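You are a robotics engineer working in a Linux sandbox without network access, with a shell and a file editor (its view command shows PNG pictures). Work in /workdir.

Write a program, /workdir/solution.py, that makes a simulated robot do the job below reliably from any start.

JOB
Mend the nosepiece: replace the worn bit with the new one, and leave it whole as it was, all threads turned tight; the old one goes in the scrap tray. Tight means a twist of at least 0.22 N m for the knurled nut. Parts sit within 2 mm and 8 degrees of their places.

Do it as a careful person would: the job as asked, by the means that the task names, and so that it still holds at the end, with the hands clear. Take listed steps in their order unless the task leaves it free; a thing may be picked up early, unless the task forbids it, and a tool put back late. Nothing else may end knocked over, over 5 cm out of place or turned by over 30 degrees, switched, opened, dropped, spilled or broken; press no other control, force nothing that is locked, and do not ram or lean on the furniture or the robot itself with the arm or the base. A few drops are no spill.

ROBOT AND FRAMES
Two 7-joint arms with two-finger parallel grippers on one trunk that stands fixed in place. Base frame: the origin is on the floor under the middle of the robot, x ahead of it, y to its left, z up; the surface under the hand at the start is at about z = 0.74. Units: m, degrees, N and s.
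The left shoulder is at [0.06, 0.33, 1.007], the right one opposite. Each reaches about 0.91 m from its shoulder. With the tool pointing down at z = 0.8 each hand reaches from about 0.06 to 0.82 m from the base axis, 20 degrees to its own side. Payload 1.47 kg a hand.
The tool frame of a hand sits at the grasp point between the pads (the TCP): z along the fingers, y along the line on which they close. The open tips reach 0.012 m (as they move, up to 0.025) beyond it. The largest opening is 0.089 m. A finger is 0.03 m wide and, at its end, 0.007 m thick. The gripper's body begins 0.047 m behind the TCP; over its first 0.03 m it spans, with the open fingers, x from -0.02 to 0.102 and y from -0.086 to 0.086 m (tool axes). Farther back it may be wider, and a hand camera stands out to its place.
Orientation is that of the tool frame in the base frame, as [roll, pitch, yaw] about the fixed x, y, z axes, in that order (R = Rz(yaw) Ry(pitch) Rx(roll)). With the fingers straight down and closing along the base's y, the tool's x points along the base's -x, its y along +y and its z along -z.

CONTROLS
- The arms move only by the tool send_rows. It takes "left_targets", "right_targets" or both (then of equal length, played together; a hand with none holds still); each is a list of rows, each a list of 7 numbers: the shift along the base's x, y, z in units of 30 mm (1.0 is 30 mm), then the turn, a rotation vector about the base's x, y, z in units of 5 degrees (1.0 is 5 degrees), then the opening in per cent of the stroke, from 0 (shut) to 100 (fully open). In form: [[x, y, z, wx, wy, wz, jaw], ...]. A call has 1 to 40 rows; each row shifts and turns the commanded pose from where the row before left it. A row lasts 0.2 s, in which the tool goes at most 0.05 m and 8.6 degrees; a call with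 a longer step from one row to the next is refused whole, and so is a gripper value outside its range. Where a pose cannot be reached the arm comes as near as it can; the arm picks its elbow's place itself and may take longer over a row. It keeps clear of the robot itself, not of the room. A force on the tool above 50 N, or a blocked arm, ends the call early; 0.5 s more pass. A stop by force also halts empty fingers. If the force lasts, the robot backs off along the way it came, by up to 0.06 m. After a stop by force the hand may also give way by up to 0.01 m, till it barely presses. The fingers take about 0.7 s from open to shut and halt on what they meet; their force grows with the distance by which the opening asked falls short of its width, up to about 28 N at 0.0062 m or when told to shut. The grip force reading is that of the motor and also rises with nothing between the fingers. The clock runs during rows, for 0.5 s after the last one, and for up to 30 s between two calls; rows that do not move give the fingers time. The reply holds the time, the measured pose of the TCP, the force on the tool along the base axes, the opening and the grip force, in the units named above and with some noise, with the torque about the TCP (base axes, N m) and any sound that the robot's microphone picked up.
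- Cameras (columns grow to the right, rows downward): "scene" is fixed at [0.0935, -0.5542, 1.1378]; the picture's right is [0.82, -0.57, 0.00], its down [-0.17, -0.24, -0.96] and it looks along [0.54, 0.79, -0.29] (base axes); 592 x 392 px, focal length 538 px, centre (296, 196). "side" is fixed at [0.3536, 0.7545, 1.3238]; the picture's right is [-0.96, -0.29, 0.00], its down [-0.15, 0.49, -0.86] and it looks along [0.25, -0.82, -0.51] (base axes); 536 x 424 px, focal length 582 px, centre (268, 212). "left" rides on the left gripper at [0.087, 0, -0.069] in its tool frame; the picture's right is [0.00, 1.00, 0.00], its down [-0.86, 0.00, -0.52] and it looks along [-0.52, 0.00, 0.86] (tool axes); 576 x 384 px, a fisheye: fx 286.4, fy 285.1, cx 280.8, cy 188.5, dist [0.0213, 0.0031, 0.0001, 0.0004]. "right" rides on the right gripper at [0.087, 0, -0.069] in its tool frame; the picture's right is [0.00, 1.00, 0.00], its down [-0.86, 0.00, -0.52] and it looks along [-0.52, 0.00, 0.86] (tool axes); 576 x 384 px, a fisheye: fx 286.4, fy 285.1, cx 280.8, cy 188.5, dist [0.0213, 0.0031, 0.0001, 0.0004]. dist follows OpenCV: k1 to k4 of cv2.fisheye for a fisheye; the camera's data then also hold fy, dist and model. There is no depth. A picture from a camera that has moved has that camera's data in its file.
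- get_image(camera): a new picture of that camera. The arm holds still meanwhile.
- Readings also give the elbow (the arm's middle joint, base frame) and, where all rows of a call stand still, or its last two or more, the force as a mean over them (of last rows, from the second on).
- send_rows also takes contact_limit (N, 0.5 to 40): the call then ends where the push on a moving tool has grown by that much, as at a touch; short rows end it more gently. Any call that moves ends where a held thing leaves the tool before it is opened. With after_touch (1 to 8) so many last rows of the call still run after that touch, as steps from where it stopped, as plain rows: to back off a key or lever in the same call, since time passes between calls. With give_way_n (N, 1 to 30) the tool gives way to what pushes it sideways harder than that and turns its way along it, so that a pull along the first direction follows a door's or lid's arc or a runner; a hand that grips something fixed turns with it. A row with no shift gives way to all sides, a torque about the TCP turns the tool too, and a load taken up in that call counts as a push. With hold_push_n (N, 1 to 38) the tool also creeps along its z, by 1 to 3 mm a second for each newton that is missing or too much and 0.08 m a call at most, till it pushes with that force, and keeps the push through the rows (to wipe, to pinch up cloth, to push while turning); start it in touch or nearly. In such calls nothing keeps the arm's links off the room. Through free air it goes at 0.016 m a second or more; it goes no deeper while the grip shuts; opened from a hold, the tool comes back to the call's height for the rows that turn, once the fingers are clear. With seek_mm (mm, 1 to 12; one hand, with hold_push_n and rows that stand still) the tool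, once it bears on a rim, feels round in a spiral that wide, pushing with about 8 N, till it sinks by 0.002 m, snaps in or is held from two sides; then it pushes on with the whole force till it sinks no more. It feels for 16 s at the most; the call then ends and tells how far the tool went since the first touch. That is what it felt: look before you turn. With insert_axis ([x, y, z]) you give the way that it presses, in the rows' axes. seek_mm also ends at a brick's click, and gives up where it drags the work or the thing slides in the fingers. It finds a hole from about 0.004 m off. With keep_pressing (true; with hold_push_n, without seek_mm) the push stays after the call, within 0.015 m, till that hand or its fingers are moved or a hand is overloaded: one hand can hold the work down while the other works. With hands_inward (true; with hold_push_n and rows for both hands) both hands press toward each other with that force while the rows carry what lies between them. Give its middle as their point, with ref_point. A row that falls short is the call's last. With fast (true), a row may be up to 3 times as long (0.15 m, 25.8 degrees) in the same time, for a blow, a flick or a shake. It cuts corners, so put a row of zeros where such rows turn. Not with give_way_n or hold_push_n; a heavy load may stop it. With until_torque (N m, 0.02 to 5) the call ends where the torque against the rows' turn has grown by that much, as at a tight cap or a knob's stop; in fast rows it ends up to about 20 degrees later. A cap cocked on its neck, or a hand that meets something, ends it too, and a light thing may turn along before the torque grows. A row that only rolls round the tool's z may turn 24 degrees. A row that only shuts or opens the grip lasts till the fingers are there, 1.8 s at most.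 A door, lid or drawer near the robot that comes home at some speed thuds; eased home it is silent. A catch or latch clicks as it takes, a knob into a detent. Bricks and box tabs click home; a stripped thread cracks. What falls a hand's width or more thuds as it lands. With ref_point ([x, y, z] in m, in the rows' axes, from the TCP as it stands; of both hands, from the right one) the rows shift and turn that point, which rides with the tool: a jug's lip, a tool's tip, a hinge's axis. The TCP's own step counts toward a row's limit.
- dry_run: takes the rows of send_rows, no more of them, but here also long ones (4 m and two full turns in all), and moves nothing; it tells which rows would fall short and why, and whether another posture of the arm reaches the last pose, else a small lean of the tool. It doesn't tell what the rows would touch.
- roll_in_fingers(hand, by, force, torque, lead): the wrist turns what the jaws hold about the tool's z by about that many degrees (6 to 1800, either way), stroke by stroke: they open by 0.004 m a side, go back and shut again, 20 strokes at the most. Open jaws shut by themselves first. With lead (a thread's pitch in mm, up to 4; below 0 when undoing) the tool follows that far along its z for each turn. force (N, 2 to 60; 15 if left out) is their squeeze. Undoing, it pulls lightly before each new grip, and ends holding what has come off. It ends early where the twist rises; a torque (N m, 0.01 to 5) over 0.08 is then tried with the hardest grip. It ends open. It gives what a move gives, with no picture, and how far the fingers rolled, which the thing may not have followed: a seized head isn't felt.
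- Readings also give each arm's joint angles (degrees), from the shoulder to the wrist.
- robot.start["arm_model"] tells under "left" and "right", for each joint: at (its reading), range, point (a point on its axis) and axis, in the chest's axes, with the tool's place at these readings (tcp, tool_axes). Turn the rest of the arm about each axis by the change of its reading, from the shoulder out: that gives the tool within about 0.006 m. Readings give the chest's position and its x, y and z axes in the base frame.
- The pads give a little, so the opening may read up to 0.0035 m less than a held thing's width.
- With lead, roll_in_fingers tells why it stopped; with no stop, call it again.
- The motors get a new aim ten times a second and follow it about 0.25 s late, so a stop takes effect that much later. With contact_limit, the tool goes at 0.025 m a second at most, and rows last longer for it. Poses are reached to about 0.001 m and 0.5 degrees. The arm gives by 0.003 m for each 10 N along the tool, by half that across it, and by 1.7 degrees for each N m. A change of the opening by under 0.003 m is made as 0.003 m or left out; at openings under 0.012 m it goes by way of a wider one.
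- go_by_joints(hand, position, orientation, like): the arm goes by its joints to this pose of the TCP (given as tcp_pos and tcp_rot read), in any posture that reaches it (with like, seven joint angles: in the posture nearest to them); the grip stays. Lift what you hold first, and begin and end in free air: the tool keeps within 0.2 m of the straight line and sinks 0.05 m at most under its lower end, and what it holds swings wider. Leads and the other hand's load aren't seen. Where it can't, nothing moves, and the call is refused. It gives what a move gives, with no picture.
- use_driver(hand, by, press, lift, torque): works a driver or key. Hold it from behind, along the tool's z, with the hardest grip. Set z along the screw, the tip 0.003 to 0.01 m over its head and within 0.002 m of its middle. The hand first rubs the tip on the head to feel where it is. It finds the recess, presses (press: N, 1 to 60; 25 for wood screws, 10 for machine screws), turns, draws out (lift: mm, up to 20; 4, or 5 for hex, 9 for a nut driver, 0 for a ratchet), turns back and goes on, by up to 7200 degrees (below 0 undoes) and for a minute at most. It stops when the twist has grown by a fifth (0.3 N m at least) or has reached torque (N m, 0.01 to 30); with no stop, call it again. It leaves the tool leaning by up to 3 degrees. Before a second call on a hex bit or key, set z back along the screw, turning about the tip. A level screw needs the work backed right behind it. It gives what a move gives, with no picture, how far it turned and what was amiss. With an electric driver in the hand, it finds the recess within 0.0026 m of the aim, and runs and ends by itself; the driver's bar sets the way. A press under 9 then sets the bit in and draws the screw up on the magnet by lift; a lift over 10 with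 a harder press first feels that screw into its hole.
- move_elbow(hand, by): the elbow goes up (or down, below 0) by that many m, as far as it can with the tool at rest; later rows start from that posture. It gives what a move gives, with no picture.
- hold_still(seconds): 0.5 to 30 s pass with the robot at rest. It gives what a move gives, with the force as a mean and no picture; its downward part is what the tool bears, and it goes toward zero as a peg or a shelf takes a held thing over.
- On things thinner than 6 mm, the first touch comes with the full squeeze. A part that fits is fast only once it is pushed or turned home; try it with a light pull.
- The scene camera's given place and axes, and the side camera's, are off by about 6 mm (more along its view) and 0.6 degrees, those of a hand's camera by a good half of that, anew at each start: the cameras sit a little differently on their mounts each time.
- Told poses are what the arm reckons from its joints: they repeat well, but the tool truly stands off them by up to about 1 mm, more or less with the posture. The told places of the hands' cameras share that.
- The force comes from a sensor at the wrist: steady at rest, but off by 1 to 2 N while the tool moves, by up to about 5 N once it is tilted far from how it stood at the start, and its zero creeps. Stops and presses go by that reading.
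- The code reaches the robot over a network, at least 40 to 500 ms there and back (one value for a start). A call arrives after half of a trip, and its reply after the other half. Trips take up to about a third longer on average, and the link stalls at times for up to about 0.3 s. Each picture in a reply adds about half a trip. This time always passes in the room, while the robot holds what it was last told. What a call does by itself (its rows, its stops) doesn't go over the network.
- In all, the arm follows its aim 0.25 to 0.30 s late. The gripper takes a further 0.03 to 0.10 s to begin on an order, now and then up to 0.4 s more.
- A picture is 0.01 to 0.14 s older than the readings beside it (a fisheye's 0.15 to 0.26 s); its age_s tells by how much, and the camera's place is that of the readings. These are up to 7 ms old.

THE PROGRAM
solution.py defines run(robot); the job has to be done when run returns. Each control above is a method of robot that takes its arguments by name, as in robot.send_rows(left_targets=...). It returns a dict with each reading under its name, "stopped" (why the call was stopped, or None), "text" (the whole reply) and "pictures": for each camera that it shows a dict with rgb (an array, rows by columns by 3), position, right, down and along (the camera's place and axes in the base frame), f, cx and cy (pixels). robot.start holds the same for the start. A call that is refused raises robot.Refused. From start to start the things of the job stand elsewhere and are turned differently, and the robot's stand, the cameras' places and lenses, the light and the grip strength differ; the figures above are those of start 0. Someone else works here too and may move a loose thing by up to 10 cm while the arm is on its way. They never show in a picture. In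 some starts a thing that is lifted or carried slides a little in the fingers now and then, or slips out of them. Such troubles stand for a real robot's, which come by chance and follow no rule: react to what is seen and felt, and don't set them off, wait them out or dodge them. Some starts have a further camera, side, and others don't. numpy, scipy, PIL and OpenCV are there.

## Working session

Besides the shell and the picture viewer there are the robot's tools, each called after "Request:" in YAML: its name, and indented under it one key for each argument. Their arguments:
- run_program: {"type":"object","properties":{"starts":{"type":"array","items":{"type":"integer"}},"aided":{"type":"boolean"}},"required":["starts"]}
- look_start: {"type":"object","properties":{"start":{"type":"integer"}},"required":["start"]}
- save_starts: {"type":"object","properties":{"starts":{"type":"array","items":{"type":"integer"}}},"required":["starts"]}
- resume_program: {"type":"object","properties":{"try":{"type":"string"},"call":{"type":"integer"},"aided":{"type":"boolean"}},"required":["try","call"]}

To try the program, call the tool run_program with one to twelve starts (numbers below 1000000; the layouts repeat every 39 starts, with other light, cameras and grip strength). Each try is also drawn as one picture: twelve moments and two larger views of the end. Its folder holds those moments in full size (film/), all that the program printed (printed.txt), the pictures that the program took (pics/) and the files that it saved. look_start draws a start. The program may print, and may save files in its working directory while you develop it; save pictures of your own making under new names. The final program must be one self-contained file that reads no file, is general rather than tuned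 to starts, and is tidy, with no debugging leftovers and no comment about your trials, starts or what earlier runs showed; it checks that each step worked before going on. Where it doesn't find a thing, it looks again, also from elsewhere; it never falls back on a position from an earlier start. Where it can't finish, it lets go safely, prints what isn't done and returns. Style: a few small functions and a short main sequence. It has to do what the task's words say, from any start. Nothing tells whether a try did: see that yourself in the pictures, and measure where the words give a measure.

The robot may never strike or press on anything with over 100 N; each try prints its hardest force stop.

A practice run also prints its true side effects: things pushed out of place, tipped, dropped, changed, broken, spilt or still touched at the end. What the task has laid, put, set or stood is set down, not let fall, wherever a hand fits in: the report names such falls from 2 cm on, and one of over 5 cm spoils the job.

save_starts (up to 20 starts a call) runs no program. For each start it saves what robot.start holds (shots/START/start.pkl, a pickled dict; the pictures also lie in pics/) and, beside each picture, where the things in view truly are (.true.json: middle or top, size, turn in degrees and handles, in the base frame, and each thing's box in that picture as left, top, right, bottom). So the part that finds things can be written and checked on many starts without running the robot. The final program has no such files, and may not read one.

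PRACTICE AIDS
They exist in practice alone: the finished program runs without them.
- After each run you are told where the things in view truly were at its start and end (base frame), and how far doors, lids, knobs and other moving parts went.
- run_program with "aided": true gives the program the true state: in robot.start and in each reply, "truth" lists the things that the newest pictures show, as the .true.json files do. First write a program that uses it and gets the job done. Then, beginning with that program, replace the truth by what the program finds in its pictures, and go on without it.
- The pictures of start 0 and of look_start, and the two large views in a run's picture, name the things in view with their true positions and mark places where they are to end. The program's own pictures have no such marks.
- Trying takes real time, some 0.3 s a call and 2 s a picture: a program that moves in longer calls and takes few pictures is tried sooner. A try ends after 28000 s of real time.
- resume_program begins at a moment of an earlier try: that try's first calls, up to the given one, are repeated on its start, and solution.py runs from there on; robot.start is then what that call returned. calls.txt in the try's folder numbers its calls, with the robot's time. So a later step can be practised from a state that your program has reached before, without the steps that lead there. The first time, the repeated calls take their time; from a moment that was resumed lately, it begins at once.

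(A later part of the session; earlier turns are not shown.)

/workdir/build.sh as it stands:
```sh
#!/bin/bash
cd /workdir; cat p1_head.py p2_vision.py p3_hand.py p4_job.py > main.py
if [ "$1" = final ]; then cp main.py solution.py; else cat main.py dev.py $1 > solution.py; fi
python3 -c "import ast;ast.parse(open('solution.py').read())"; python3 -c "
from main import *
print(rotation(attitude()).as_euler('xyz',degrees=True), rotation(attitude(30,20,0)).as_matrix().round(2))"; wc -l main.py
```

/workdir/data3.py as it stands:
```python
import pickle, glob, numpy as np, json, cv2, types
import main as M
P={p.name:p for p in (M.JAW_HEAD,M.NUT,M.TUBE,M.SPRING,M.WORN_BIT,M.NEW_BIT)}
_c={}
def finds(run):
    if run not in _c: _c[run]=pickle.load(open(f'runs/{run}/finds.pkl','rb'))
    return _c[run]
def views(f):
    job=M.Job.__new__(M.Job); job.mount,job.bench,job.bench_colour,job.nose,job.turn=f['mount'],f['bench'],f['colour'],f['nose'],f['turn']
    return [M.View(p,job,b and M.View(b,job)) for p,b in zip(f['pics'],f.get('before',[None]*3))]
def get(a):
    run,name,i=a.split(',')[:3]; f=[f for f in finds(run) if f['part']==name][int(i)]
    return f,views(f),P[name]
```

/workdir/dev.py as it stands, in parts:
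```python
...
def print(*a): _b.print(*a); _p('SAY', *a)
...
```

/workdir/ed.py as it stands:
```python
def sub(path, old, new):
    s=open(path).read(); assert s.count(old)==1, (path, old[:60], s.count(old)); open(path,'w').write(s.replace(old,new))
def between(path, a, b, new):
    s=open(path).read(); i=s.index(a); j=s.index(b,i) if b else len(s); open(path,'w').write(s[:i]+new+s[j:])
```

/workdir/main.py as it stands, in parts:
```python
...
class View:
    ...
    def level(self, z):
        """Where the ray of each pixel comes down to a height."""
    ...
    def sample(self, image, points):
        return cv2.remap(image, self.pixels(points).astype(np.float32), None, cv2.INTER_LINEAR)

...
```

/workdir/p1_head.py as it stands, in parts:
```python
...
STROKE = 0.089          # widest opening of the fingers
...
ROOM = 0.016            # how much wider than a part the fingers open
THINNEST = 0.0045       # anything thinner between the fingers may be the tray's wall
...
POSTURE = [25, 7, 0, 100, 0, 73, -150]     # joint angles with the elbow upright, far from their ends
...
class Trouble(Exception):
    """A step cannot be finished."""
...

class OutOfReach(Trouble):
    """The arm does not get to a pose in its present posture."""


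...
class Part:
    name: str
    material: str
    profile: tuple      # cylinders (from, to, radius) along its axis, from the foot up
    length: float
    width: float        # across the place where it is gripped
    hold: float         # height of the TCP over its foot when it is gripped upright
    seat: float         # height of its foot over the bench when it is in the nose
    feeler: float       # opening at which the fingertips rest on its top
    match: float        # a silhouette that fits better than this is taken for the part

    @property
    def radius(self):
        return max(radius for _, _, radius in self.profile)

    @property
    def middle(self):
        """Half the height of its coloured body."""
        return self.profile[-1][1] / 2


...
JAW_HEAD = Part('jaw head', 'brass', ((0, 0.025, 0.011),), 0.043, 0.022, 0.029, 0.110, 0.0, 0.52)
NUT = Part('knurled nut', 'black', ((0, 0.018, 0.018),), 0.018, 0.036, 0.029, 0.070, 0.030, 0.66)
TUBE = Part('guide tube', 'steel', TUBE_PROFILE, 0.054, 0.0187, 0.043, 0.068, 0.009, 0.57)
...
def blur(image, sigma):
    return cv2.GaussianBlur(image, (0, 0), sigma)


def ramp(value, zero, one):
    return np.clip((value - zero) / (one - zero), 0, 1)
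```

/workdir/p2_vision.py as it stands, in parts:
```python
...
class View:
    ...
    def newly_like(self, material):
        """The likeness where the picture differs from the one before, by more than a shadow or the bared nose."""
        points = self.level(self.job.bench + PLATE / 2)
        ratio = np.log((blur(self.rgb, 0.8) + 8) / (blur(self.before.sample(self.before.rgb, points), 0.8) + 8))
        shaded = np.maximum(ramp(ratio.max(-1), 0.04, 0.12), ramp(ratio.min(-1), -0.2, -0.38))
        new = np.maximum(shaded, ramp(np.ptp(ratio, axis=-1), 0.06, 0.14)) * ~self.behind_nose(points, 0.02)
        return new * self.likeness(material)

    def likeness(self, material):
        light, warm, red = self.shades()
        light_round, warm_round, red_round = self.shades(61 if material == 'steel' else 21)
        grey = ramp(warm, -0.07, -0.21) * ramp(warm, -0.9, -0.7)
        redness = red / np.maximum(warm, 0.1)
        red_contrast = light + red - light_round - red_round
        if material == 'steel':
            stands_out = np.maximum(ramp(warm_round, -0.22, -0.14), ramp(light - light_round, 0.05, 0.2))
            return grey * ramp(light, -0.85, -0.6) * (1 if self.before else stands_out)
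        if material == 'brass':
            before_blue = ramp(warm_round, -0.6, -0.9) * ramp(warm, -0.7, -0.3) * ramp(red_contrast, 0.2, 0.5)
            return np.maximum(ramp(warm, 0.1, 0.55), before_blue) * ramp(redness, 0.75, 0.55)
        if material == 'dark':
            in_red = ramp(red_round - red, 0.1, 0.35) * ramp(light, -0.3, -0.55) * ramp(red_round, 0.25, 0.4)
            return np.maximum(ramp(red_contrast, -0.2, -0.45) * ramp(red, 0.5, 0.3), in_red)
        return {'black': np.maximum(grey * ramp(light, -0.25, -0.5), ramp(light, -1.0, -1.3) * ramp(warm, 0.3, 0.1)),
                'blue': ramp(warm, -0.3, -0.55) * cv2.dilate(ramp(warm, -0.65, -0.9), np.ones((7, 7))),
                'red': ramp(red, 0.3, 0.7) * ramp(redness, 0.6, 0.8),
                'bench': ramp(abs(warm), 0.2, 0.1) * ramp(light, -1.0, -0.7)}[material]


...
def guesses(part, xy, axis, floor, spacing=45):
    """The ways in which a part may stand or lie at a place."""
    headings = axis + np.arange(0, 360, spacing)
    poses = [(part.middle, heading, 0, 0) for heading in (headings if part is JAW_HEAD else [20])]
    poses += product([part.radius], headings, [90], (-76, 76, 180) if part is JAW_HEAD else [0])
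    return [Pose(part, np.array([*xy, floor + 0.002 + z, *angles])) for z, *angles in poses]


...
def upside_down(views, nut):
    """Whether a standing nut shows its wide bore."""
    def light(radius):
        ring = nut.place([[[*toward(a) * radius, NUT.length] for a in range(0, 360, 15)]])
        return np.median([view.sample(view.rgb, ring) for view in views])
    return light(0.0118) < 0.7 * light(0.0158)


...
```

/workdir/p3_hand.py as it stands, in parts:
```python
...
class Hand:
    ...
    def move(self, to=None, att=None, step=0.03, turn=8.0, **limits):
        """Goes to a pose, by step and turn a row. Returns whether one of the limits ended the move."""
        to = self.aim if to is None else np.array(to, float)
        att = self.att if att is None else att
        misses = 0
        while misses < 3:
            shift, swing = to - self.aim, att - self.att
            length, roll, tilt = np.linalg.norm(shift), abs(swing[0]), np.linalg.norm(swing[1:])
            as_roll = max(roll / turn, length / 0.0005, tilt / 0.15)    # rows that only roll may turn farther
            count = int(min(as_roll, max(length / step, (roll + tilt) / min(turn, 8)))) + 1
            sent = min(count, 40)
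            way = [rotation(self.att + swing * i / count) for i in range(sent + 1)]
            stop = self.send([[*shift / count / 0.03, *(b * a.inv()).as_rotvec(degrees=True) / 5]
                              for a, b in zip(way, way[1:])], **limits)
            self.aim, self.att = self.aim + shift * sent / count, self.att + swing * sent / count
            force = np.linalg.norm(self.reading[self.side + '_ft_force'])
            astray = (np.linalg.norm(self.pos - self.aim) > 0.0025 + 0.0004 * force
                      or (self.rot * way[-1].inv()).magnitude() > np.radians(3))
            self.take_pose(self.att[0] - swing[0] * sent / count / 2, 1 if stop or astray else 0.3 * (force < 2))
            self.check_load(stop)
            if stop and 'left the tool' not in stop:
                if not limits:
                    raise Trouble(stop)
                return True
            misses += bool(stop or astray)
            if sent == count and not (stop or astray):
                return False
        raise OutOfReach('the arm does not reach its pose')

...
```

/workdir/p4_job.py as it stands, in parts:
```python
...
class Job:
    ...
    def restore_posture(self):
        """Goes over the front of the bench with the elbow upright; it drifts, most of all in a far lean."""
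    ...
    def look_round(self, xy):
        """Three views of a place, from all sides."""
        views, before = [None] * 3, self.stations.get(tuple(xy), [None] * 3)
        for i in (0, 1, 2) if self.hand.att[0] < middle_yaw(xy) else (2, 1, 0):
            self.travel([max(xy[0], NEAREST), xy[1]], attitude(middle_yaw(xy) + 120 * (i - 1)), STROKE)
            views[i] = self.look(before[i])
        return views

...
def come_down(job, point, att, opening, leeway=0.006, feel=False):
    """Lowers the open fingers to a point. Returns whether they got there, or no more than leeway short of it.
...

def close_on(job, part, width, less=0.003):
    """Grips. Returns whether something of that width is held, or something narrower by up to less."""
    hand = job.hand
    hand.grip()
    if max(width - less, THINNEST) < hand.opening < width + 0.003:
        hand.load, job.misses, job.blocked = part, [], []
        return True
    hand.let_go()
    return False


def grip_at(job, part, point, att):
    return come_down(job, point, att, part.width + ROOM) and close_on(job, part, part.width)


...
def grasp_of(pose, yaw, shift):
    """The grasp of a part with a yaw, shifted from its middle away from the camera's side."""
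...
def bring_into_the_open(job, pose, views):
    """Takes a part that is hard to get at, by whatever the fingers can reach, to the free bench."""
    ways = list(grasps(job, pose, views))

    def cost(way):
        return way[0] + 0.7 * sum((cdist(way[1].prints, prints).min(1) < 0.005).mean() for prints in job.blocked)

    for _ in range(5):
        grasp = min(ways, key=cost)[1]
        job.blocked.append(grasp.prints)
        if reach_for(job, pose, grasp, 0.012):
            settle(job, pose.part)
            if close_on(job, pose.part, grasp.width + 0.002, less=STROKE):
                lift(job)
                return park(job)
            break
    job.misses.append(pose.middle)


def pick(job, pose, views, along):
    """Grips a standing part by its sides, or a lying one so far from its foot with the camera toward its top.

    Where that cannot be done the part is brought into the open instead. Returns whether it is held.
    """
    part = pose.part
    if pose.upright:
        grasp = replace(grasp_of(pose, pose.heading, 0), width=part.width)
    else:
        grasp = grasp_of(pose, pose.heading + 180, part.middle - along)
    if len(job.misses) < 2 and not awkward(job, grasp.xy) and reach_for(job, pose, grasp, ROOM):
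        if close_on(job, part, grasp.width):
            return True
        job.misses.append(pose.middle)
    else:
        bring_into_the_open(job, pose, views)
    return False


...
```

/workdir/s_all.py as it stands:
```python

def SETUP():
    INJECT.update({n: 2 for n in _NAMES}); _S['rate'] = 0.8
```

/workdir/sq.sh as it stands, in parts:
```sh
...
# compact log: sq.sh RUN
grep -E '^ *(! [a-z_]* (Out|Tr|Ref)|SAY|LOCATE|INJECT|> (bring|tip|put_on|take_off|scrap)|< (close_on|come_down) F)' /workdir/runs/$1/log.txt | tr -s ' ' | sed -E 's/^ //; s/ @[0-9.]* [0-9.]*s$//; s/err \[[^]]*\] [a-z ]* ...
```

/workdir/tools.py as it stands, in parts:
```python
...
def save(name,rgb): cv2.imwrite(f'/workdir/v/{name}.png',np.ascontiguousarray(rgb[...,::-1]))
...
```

```bash
cd /workdir; cp p2_vision.py /tmp/p2.bak; python3 - <<'E'
from ed import *
sub('p2_vision.py',"""            return np.maximum(ramp(red_contrast, -0.2, -0.45) * ramp(red, 0.5, 0.3), in_red)
""","""            dim = np.maximum(ramp(red_contrast, -0.2, -0.45), ramp(light, -0.5, -0.7) * bool(self.before))
            return np.maximum(dim * ramp(red, 0.5, 0.3) * ramp(warm, -1.0, -0.7), in_red)
""")
E
./build.sh >/dev/null; python3 t20.py "worn bit" "03[4-9]" > /tmp/b.txt; paste <(cut -d'|' -f1,2 /tmp/a.txt) <(cut -d'|' -f2,3 /tmp/b.txt) | awk '{$1=$1};1' | cut -c1-140
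```

```text
034_1,,0 off [-125 -31 5] t93 | m 0.75 e [1 2 2] m 0.73 e [3 2 6] | decoy 0.44 [104 21 13]
034_10,,0 off [-13 136 12] t94 | m 0.54 e [ 1 -1 -1] m 0.55 e [ 1 -1 1] | decoy 0.31 [92 -6 10]
034_13,,0 off [ -83 -173 8] t93 | m 0.66 e [-1 -0 1] m 0.66 e [-1 -0 1] | decoy 0.35 [123 34 7]
034_16,,0 off [-44 -78 10] t83 | m 0.60 e [ 0 1 -0] m 0.65 e [-0 1 -1] | decoy 0.35 [ 50 -33 18]
034_17,,0 off [ -56 -167 21] t72 | m 0.48 e [-0 -3 -0] m 0.66 e [1 0 1] | decoy 0.27 [97 5 7]
034_18,,0 off [-66 43 11] t102 | m 0.44 e [ 1 -2 -2] m 0.58 e [ 0 -1 -2] | decoy 0.26 [-104 -8 13]
034_2,,0 off [ 41 -80 5] t93 | m 0.52 e [ 0 -0 -2] m 0.53 e [-0 0 -1] | decoy 0.40 [ -59 -115 6]
034_3,,0 off [-16 47 22] t64 | m 0.48 e [-0 0 -1] m 0.47 e [-0 1 -1] | decoy 0.44 [ -91 -136 2]
034_5,,0 off [ 82 -11 10] t84 | m 0.50 e [ 0 -1 -1] m 0.44 e [ 1 -1 -1] | decoy 0.32 [ 74 133 11]
035_1,,0 off [ -90 -163 9] t93 | m 0.62 e [-2 1 0] m 0.65 e [-2 1 0] | decoy 0.24 [-138 28 7]
035_15,,0 off [57 33 13] t97 | m 0.62 e [-1 -0 1] m 0.62 e [-1 -0 1] | decoy 0.41 [-118 135 7]
035_15,,2 off [ -87 -205 9] t93 | m 0.58 e [0 0 2] m 0.61 e [-0 -0 2] | decoy 0.15 [-140 -268 7]
035_16,,0 off [-28 -98 5] t93 | m 0.66 e [ 0 1 -1] m 0.63 e [-1 1 -1] | decoy 0.30 [-119 86 12]
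035_16,,4 off [ -89 -205 9] t93 | m 0.62 e [ 1 -0 0] m 0.59 e [-0 1 -0]
035_6,,0 off [ -93 -201 8] t93 | m 0.64 e [ 0 -0 2] m 0.64 e [ 0 -1 2] | decoy 0.22 [-133 31 19]
035_7,,0 off [ -90 -198 9] t93 | m 0.66 e [-1 0 0] m 0.62 e [-1 1 0] | decoy 0.25 [-134 29 21]
036_1,,0 off [ -91 -162 9] t93 | m 0.57 e [-9 -1 1] m 0.60 e [-9 -1 0] | decoy 0.42 [-156 -145 38]
036_1,,7 off [ -91 -159 9] t93 | m 0.57 e [-29 -2 3] m 0.62 e [-3 1 1] | decoy 0.53 [-153 -143 40]
036_39,,0 off [ -93 -199 9] t93 | m 0.61 e [ 1 2 -0] m 0.64 e [1 2 1] | decoy 0.22 [-124 -10 19]
036_41,,0 off [ -89 -198 9] t93 | m 0.63 e [0 2 0] m 0.65 e [0 2 1] | decoy 0.15 [-126 -2 9]
036_42,,0 off [ -92 -200 10] t93 | m 0.69 e [0 2 0] m 0.70 e [0 2 0] | decoy 0.27 [-129 7 17]
036_43,,0 off [ -89 -204 9] t93 | m 0.62 e [-1 1 0] m 0.65 e [-0 -1 0] | decoy 0.24 [-127 -3 9]
036_44,,0 off [ -91 -197 9] t93 | m 0.60 e [1 0 1] m 0.63 e [1 1 1] | decoy 0.31 [-77 32 19]
036_49,,3 off [ -92 -196 8] t93 | m 0.60 e [-1 -0 1] m 0.62 e [-1 0 3] | decoy 0.24 [-127 -12 20]
036_52,,0 off [ -91 -198 8] t93 | m 0.66 e [-1 1 2] m 0.68 e [-1 1 2] | decoy 0.25 [-128 -1 13]
037_40,,4 off [ -87 -209 9] t93 | m 0.60 e [-1 1 0] m 0.61 e [-0 -1 2] | decoy 0.25 [ -0 -32 25]
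037_40,,6 off [ -84 -205 9] t93 | m 0.59 e [-1 -1 0] m 0.63 e [-1 -1 1] | decoy 0.03 [ 0 -30 19]
037_45,,4 off [ -87 -209 9] t93 | m 0.63 e [-1 -1 1] m 0.67 e [-1 -1 2] | decoy 0.20 [-126 -11 14]
037_45,,5 off [ -89 -201 9] t93 | m 0.60 e [-1 -1 0] m 0.64 e [-1 -0 1] | decoy 0.29 [-131 2 19]
037_47,,0 off [ -47 -217 9] t93 | m 0.47 e [-2 -0 3] m 0.48 e [-2 -0 3] | decoy 0.21 [-135 26 7]
037_48,,0 off [ -63 -230 16] t73 | m 0.62 e [ 1 -1 4] m 0.67 e [ 1 -2 4] | decoy 0.25 [-135 34 3]
037_48,,35 off [ -83 -214 5] t93 | m 0.59 e [ 1 -2 5] m 0.62 e [-0 -1 4] | decoy 0.28 [-141 57 28]
038_17,,0 off [ -90 -199 9] t93 | m 0.61 e [0 0 2] m 0.63 e [ 0 -1 3] | decoy 0.22 [-124 10 14]
038_18,,0 off [ -91 -199 9] t93 | m 0.61 e [-1 -1 2] m 0.65 e [-1 -1 2] | decoy 0.16 [-141 20 6]
038_19,,4 off [ -93 -198 8] t93 | m 0.58 e [0 1 1] m 0.63 e [0 0 2] | decoy 0.26 [-126 54 10]
038_46,,0 off [ -91 -196 9] t93 | m 0.59 e [-0 1 0] m 0.62 e [-1 1 2] | decoy 0.34 [-130 -10 19]
038_50,,0 off [ -91 -199 8] t93 | m 0.60 e [ 1 -2 3] m 0.63 e [ 0 -1 3] | decoy 0.32 [-127 -15 22]
038_51,,0 off [ -90 -199 8] t93 | m 0.64 e [ 1 -1 3] m 0.67 e [ 1 -1 3] | decoy 0.39 [-127 -15 23]
038_53,,5 off [ -94 -198 9] t93 | m 0.62 e [0 0 1] m 0.64 e [-0 0 0] | decoy 0.00 [-124 29 4]
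038_54,,0 off [ -92 -198 9] t93 | m 0.61 e [-0 0 1] m 0.63 e [ 0 -0 2] | decoy 0.17 [ 6 -25 17]
038_55,,0 off [ -90 -197 9] t93 | m 0.56 e [ 0 -0 0] m 0.61 e [-0 -0 2] | decoy 0.27 [-137 48 11]
038_56,,0 off [ -90 -197 10] t93 | m 0.70 e [-1 1 -0] m 0.71 e [-1 1 -0] | decoy 0.24 [-127 -10 17]
038_57,,4 off [ -93 -197 9] t93 | m 0.64 e [-2 -1 1] m 0.68 e [-1 -1 1] | decoy 0.15 [-127 -8 15]
038_58,,0 off [ -91 -198 9] t93 | m 0.63 e [-0 -1 2] m 0.66 e [-1 -1 2] | decoy 0.25 [-122 27 13]
039_78,,0 off [-11 -82 5] t93 | m 0.76 e [-0 -0 -0] m 0.75 e [-0 -0 -1] | decoy 0.32 [-163 74 3]
039_78,,2 off [ -85 -202 9] t93 | m 0.61 e [-0 -1 1] m 0.63 e [-2 0 2] | decoy 0.14 [52 1 10]
039_79,,0 off [ -92 -198 9] t93 | m 0.61 e [1 1 2] m 0.64 e [0 1 1] | decoy 0.16 [ 64 -157 17]
039_81,,0 off [ -90 -197 9] t93 | m 0.67 e [-1 1 3] m 0.68 e [-1 1 3] | decoy 0.34 [-130 2 22]
039_86,,0 off [ -90 -198 9] t93 | m 0.61 e [-1 1 1] m 0.64 e [-1 0 1] | decoy 0.16 [-125 15 13]
039_88,,0 off [ 44 -73 10] t102 | m 0.47 e [ 1 2 -0] m 0.44 e [2 1 0] | decoy 0.44 [ -38 -209 6]
039_88,,2 off [ 40 -81 4] t93 | m 0.28 e [ 1 -0 -1] m 0.45 e [0 3 5] | decoy 0.58 [ -36 -209 9]
039_90,,0 off [ -81 -207 9] t93 | m 0.60 e [ 1 -1 0] m 0.64 e [ 1 -1 2] | decoy 0.16 [-197 17 6]
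039_92,,0 off [ -89 -203 9] t93 | m 0.61 e [-0 -0 1] m 0.65 e [-0 0 2] | decoy 0.00 [-128 25 66]
039_96,,0 off [ -92 -197 9] t93 | m 0.63 e [ 0 -1 1] m 0.66 e [-0 -1 1] | decoy 0.21 [-126 -19 29]
039_97,,0 off [ -90 -197 9] t93 | m 0.64 e [-0 0 1] m 0.65 e [-1 -0 1] | decoy 0.27 [-133 -1 19]
```

```bash
cd /workdir; python3 - <<'E'
from data3 import *
import glob
from tools import save
out=[]
for run in sorted(glob.glob('runs/03[5-9]*')):
    try: fs=finds(run[5:])
    except Exception: continue
    seen=set()
    for f in fs[:12]:
        if not f['before'][0] or f['t'] in seen: continue
        seen.add(f['t'])
        for v in views(f):
            pts=v.level(v.job.bench+0.006)
            b=v.before.sample(v.before.rgb,pts)
            r=np.log((M.blur(v.rgb,.8)+8)/(M.blur(b,.8)+8))[:230,60:-60]
            s=np.median(r.reshape(-1,3),0)
            out.append(s)
            if '88' in run: print(run,f['t'],np.round(s,3))
out=np.abs(out).max(1); print(len(out),np.percentile(out,[50,75,90,95,99,100]))
f,vs,part=get("039_start88,worn bit,3")
ims=[]
for v in vs:
    b=v.before.sample(v.before.rgb,v.level(v.job.bench+0.006)); r=np.log((M.blur(v.rgb,.8)+8)/(M.blur(b,.8)+8))[:230]
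    ims.append(np.uint8(np.clip(128+r*400,0,255)))
save('ov2',np.hstack(ims))
E
```

```text
runs/039_start88 380.4 [-0.058 -0.058 -0.058]
runs/039_start88 380.4 [0.087 0.088 0.089]
runs/039_start88 380.4 [-0.101 -0.101 -0.101]
runs/039_start88 434.0 [0.068 0.069 0.069]
runs/039_start88 434.0 [0.137 0.138 0.139]
runs/039_start88 434.0 [-0.054 -0.054 -0.055]
runs/039_start88 444.0 [0.068 0.069 0.069]
runs/039_start88 444.0 [0.137 0.138 0.139]
runs/039_start88 444.0 [-0.054 -0.054 -0.055]
runs/039_start88 454.4 [-0.032 -0.032 -0.032]
runs/039_start88 454.4 [-0.129 -0.129 -0.13 ]
runs/039_start88 454.4 [0.173 0.175 0.176]
runs/039_start88 463.8 [-0.032 -0.032 -0.032]
runs/039_start88 463.8 [-0.129 -0.129 -0.13 ]
runs/039_start88 463.8 [0.173 0.175 0.176]
183 [0.04354263 0.07970424 0.12197804 0.13883664 0.1700596  0.17598966]
```

View /workdir/v/ov2.png

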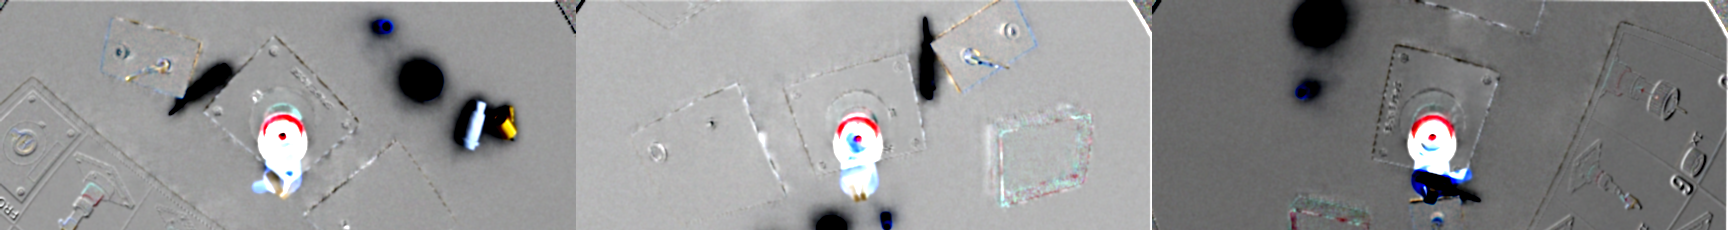

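```bash
cd /workdir; for p in "guide tube" "knurled nut" "return spring"; do python3 t20.py "$p" "03[4-9]" > "/tmp/a_$p.txt"; done; python3 - <<'E'
from ed import *
sub('p2_vision.py',"""        shaded = np.maximum(""","""        ratio -= np.median(ratio[:self.CLEAR_ROWS])     # the exposure differs from picture to picture
        shaded = np.maximum(""")
E
./build.sh >/dev/null; for p in "guide tube" "knurled nut" "return spring" "worn bit"; do python3 t20.py "$p" "03[4-9]" > "/tmp/b_$p.txt"; done; cp /tmp/b.txt "/tmp/a_worn bit.txt"
cat > cmp.py <<'E'
import re,numpy as np,sys
for p in ("guide tube","knurled nut","return spring","worn bit"):
    for t in 'ab':
        m=[];d=[]
        for l in open(f'/tmp/{t}_{p}.txt'):
            a=re.search(r'\| m ([\d.]+)',l); b=re.search(r'decoy ([\d.]+)',l)
            m.append(float(a[1]) if a else 0); d.append(float(b[1]) if b else 0)
        print(p,t,len(m),'match',np.percentile(m,[0,10,50]).round(2),'decoy',np.percentile(d,[50,90,100]).round(2),'beaten',sum(np.array(d)>m))
E
python3 cmp.py; grep 039_88 "/tmp/b_worn bit.txt"
```

```text
guide tube a 17 match [0.48 0.51 0.62] decoy [0.24 0.4  0.46] beaten 0
guide tube b 17 match [0.47 0.51 0.65] decoy [0.23 0.31 0.4 ] beaten 0
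knurled nut a 16 match [0.79 0.8  0.86] decoy [0.1  0.15 0.2 ] beaten 0
knurled nut b 16 match [0.77 0.79 0.86] decoy [0.08 0.1  0.15] beaten 0
return spring a 13 match [0.47 0.69 0.76] decoy [0.31 0.54 0.66] beaten 0
return spring b 13 match [0.48 0.69 0.76] decoy [0.31 0.53 0.56] beaten 0
worn bit a 55 match [0.44 0.54 0.64] decoy [0.25 0.42 0.58] beaten 1
worn bit b 55 match [0.42 0.52 0.64] decoy [0.25 0.39 0.53] beaten 0
039_88,,0 off [ 44 -73 10] t102 | m 0.45 e [2 1 0] | decoy 0.34 [-127  92  6]
039_88,,2 off [ 40 -81  4] t93 | m 0.42 e [0 3 5] | decoy 0.34 [-123  85  10]
```

```bash
cd /workdir; grep -n "blocked" runs/039_start96/log.txt | head -3 | cut -c1-400; n=$(grep -n "blocked" runs/039_start96/log.txt | head -1 | cut -d: -f1); sed -n "$((n-14)),$((n+8))p" runs/039_start96/log.txt | cut -c1-230; grep -l "blocked" runs/*/log.txt
```

```text
2246:           #2170 3884.4 4r  [0.8648, 0.5249, 0.9066] [188.3  37.4   9.3] F [0.1, -0.2, 3.4] Tz 0.18 op 0.0384 0.0 J -168 -67 126 ['stops so far: 1', 'stopped in row 4 (left hand): the arm was blocked; the commanded pose is now the measured one']
2247:           !  come_down Trouble('stopped in row 4 (left hand): the arm was blocked; the commanded pose is now the measured one')
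2248:         !  bring_into_the_open Trouble('stopped in row 4 (left hand): the arm was blocked; the commanded pose is now the measured one')
LOCATE guide tube 0.2 - None err None guide tube [0.499, 0.195, 0.767] y135.0 t180 @3854.9 0.2s
       #2159 3862.9 30r  [0.3203, -0.3836, 0.96] [224.9   7.  -19. ] F [0.6, -0.4, 0.7] Tz -0.03 op 0.0889 0.1 J -94 -50 149 
       #2160 3864.0 1r  [0.3194, -0.3837, 0.9593] [224.9   7.  -19.2] F [0.4, -0.2, 0.7] Tz -0.02 op 0.0889 0.0 J -94 -50 149 
       #2162 3866.7 6r  [0.3199, -0.384, 0.9588] [104.3   7.1 -19.3] F [0.1, -0.3, 0.4] Tz -0.02 op 0.0889 0.1 J -95 -50 151 
       #2163 3867.9 1r  [0.3195, -0.3842, 0.9588] [104.6   7.1 -19.3] F [0.5, -0.3, 0.4] Tz -0.04 op 0.0889 0.0 J -95 -50 151 
       #2165 3870.6 6r  [0.3199, -0.3847, 0.959] [-15.6   7.  -19.1] F [0.1, -0.2, 0.5] Tz -0.03 op 0.0889 0.1 J -95 -50 151 
       #2166 3871.8 1r  [0.3195, -0.3848, 0.9592] [-15.3   7.  -19. ] F [0.4, -0.3, 0.4] Tz -0.03 op 0.0889 0.2 J -95 -50 151 
LOCATE guide tube 0.2 - None err None guide tube [0.499, 0.195, 0.767] y135.0 t180 @3871.8 0.2s
LOCATE guide tube 0.2 - None err None guide tube [0.499, 0.195, 0.767] y135.0 t180 @3871.8 0.1s
     > pick guide tube  0.033
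       > bring_into_the_open guide tube 
         > come_down [0.8614 0.5295 0.7925] [188.4942  34.9417   8.6996] 0.04374284857934335 0.015291045713629546
           #2168 3880.8 36r  [0.8602, 0.5286, 0.9594] [188.5  36.6   9. ] F [-0.5, -1.5, -0.9] Tz 0.09 op 0.0433 0.1 J -169 -65 122 
           #2169 3882.0 1r  [0.8599, 0.529, 0.9591] [188.5  36.7   9.1] F [-0.4, -1.0, -1.4] Tz 0.06 op 0.0433 0.0 J -169 -64 122 
           #2170 3884.4 4r  [0.8648, 0.5249, 0.9066] [188.3  37.4   9.3] F [0.1, -0.2, 3.4] Tz 0.18 op 0.0384 0.0 J -168 -67 126 ['stops so far: 1', 'stopped in row 4 (left hand): the arm was blocked; the commanded pose is now the
           !  come_down Trouble('stopped in row 4 (left hand): the arm was blocked; the commanded pose is now the measured one')
         !  bring_into_the_open Trouble('stopped in row 4 (left hand): the arm was blocked; the commanded pose is now the measured one')
       !  pick Trouble('stopped in row 4 (left hand): the arm was blocked; the commanded pose is now the measured one')
     !  fetch Trouble('stopped in row 4 (left hand): the arm was blocked; the commanded pose is now the measured one')
   !  put_on Trouble('stopped in row 4 (left hand): the arm was blocked; the commanded pose is now the measured one')
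SAY Stopped: stopped in row 4 (left hand): the arm was blocked; the commanded pose is now the measured one. Not done: put on the guide tube; put on the knurled nut; tighten the nut; put on the jaw head.
 > withdraw
   #2171 3886.5 3r  [0.865, 0.5251, 0.955] [188.4  37.3   9.3] F [-0.4, -1.2, -1.3] Tz 0.08 op 0.0448 0.0 J -169 -65 123 ['stops so far: 1']
runs/039_start96/log.txt
```

```bash
cd /workdir; python3 - <<'E'
from ed import *
sub('p2_vision.py',"""    @property
    def upright(self):
        return self.values[4] < 45
""","""    @property
    def standing(self):
        return abs(self.values[4] - 90) > 45

    @property
    def inverted(self):
        return self.values[4] > 135
""")
for p in ('p2_vision.py','p4_job.py'):
    s=open(p).read()
    import re
    s=re.sub(r'\b(pose|self|p|poses\[0\])\.upright',r'\1.standing',s); open(p,'w').write(s)
sub('p2_vision.py',"""        return (abs(trial.values[4] - 90 * (not pose.standing)) < 35 and lowest""","""        return ((pose.standing or abs(trial.values[4] - 90) < 35) and lowest""")
sub('p2_vision.py',"""    poses = [(part.middle, heading, 0, 0) for heading in (headings if part is JAW_HEAD else [20])]
    poses += product(""","""    poses = [*product([part.middle], headings if part is JAW_HEAD else [20], (0, 180) if part is TUBE else [0], [0])]
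    poses += product(""")
sub('p4_job.py',"""        grasp = replace(grasp_of(pose, pose.heading, 0), width=part.width)""","""        grasp = replace(grasp_of(pose, pose.heading, 0), width=2 * part.radius if pose.inverted else part.width)""")
sub('p4_job.py',"""            if pose.standing and not (part is NUT and upside_down(views, pose)):""","""            if pose.standing and not (pose.inverted or part is NUT and upside_down(views, pose)):""")
sub('p4_job.py',"""    return come_down(job, point, att, part.width + ROOM) and close_on(job, part, part.width)""","""    \"\"\"Grips a part that stands in the nose or the holder, even if it is somewhat askew.\"\"\"
    return come_down(job, point, att, part.width + ROOM) and close_on(job, part, part.width + 0.003, less=0.006)""")
sub('p1_head.py','''class OutOfReach(Trouble):
    """The arm does not get to a pose in its present posture."""''','''class Hindered(Trouble):
    """The arm does not get to a pose, for its present posture or for something in its way."""''')
for p in ('p3_hand.py','p4_job.py'):
    s=open(p).read(); open(p,'w').write(s.replace('OutOfReach','Hindered'))
sub('p3_hand.py',"raise Trouble(stop)","raise Hindered(stop)")
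sub('p4_job.py',"""        views, before = [None] * 3, self.stations.get(tuple(xy), [None] * 3)
""","""        views, before = [None] * 3, self.stations.get(tuple(xy), [None] * 3)
        if abs(self.hand.reading['left_joint angles'][2] - POSTURE[2]) > 70:
            self.restore_posture()
""")
E
grep -n "upright" p*.py; sed -i 's/(Out|Tr|Ref)/(Hin|Tr|Ref)/' sq.sh; grep -n upright dev.py t*.py | head -3; ./build.sh >/dev/null; python3 t20.py "guide tube" "03[4-9]" > "/tmp/b_guide tube.txt"; paste <(cut -d'|' -f1,2 "/tmp/a_guide tube.txt") <(cut -d'|' -f2,3 "/tmp/b_guide tube.txt") | awk '{$1=$1};1' | cut -c1-140; grep -h " 1r " runs/038*/log.txt | grep "op 0.08" | awk '{for(i=1;i<NF;i++) if($i=="J") print int($(i+3)/10)*10}' | sort -n | uniq -c
```

```text
p1_head.py:23:POSTURE = [25, 7, 0, 100, 0, 73, -150]     # joint angles with the elbow upright, far from their ends
p1_head.py:53:    hold: float         # height of the TCP over its foot when it is gripped upright
p4_job.py:40:        """Goes over the front of the bench with the elbow upright; it drifts, most of all in a far lean."""
p4_job.py:391:    """Finds a part and grips it upright; one that has fallen is first stood up again."""
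p4_job.py:404:    """Grips the new bit. Returns the attitude that holds it upright, and its foot in the tool's axes."""
t5.py:21:            print('  ','!!' if np.abs(e).max()>3 else '  ',r['tag'],f'{part.name:14}',f'm {p.match:.2f}','err',e,'ang',p.values[3:],'true',t['yaw'],t['tilt'],'off',int(distance(t['centre'],r['xy'])*1000),f'{time.time()-t0:.1f}s',upside_down(V,p) if part is NUT and p.upright else '')
t9.py:12:        M.guesses=lambda *a: [g for g in G(*a) if g.upright==up]
034_1,,0 off [92 17 12] t95 | m 0.69 e [-0 1 3] m 0.70 e [-0 2 3] | decoy 0.06 [ 53 -172 12]
034_10,,0 off [-18 42 37] t0 | m 0.60 e [ 1 0 -1] m 0.59 e [ 1 -0 1] | decoy 0.14 [ 42 171 29]
034_16,,0 off [ 86 -17 12] t95 | m 0.68 e [ 0 0 -1] m 0.68 e [ 1 0 -1] | decoy 0.27 [19 29 35]
034_17,,0 off [89 15 12] t95 | m 0.70 e [-0 0 2] m 0.70 e [-0 0 2] | decoy 0.40 [-29 -38 21]
034_18,,0 off [ 14 -68 17] t112 | m 0.54 e [0 5 5] m 0.56 e [0 4 2] | decoy 0.19 [21 26 39]
034_3,,0 off [-29 32 38] t0 | m 0.49 e [-0 0 1] m 0.49 e [-0 0 2] | decoy 0.06 [ 69 184 10]
034_5,,0 off [-35 24 38] t0 | m 0.48 e [-1 -0 2] m 0.47 e [-1 -0 1] | decoy 0.24 [30 38 21]
035_15,,1 off [-119 107 12] t95 | m 0.70 e [-1 0 2] m 0.70 e [-1 0 3] | decoy 0.15 [ 31 247 10]
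035_16,,0 off [-48 48 38] t0 | m 0.62 e [0 0 0] m 0.66 e [ 0 0 -1] | decoy 0.25 [20 30 35]
036_39,,1 off [-44 43 38] t0 | m 0.58 e [ 1 1 -1] m 0.59 e [ 1 2 -2] | decoy 0.22 [29 38 21]
036_39,,2 off [-44 44 38] t0 | m 0.58 e [ 1 2 -2] m 0.58 e [ 1 2 -1] | decoy 0.32 [ 36 238 11]
036_39,,3 off [-135 12 12] t95 | m 0.65 e [0 1 2] m 0.65 e [-1 1 1] | decoy 0.29 [-123 67 25]
036_42,,3 off [-62 68 29] t0 | m 0.66 e [1 2 0] m 0.66 e [1 2 0] | decoy 0.20 [ 7 -40 29]
036_44,,1 off [-45 48 38] t0 | m 0.62 e [1 1 0] m 0.64 e [1 1 0] | decoy 0.26 [30 41 21]
039_92,,0 off [-107 41 11] t95 | m 0.68 e [-1 1 2] m 0.68 e [-1 1 2] | decoy 0.11 [ 34 244 11]
039_96,,8 off [-23 80 12] t95 | m 0.82 e [0 0 1] m 0.83 e [-0 0 2] | decoy 0.30 [30 43 21]
039_96,,17 off [-91 132 28] t180 | m 0.53 e [-1 0 20] m 0.64 e [ 1 -0 5] | decoy 0.29 [27 45 21]
      3 -120
     37 -40
     72 -30
     54 -20
    110 -10
    256 0
     15 10
```

```bash
cd /workdir; python3 - <<'E'
from ed import *
sub('p2_vision.py',"""    @property
    def inverted(self):
        return self.values[4] > 135

""","")
sub('p4_job.py',"width=2 * part.radius if pose.inverted else part.width)","width=2 * part.radius)")
sub('p4_job.py',"""        if close_on(job, part, grasp.width):""","""        if close_on(job, part, part.width if pose.standing else grasp.width, grasp.width):""")
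sub('p4_job.py',"close_on(job, part, part.width + 0.003, less=0.006)","close_on(job, part, part.width, part.width + 0.003)")
sub('p4_job.py',"close_on(job, pose.part, grasp.width + 0.002, less=STROKE)","close_on(job, pose.part, 0, grasp.width + 0.002)")
sub('p4_job.py','''def close_on(job, part, width, less=0.003):
    """Grips. Returns whether something of that width is held, or something narrower by up to less."""''','''def close_on(job, part, least, most):
    """Grips. Returns whether something is held whose width lies about between the two."""''')
sub('p4_job.py',"max(width - less, THINNEST) < hand.opening < width + 0.003","max(least - 0.003, THINNEST) < hand.opening < most + 0.003")
sub('p4_job.py',"""            if pose.standing and not (pose.inverted or part is NUT and upside_down(views, pose)):""","""            flange_up = part is TUBE and job.hand.opening > TUBE.width + 0.003
            if pose.standing and not (flange_up or part is NUT and upside_down(views, pose)):""")
E
./build.sh s_all.py
```

```text
[1.80000000e+02 1.27222187e-14 1.80000000e+02] [[-0.81 -0.47  0.34]
 [-0.5   0.87  0.  ]
 [-0.3  -0.17 -0.94]]
1220 main.py
```

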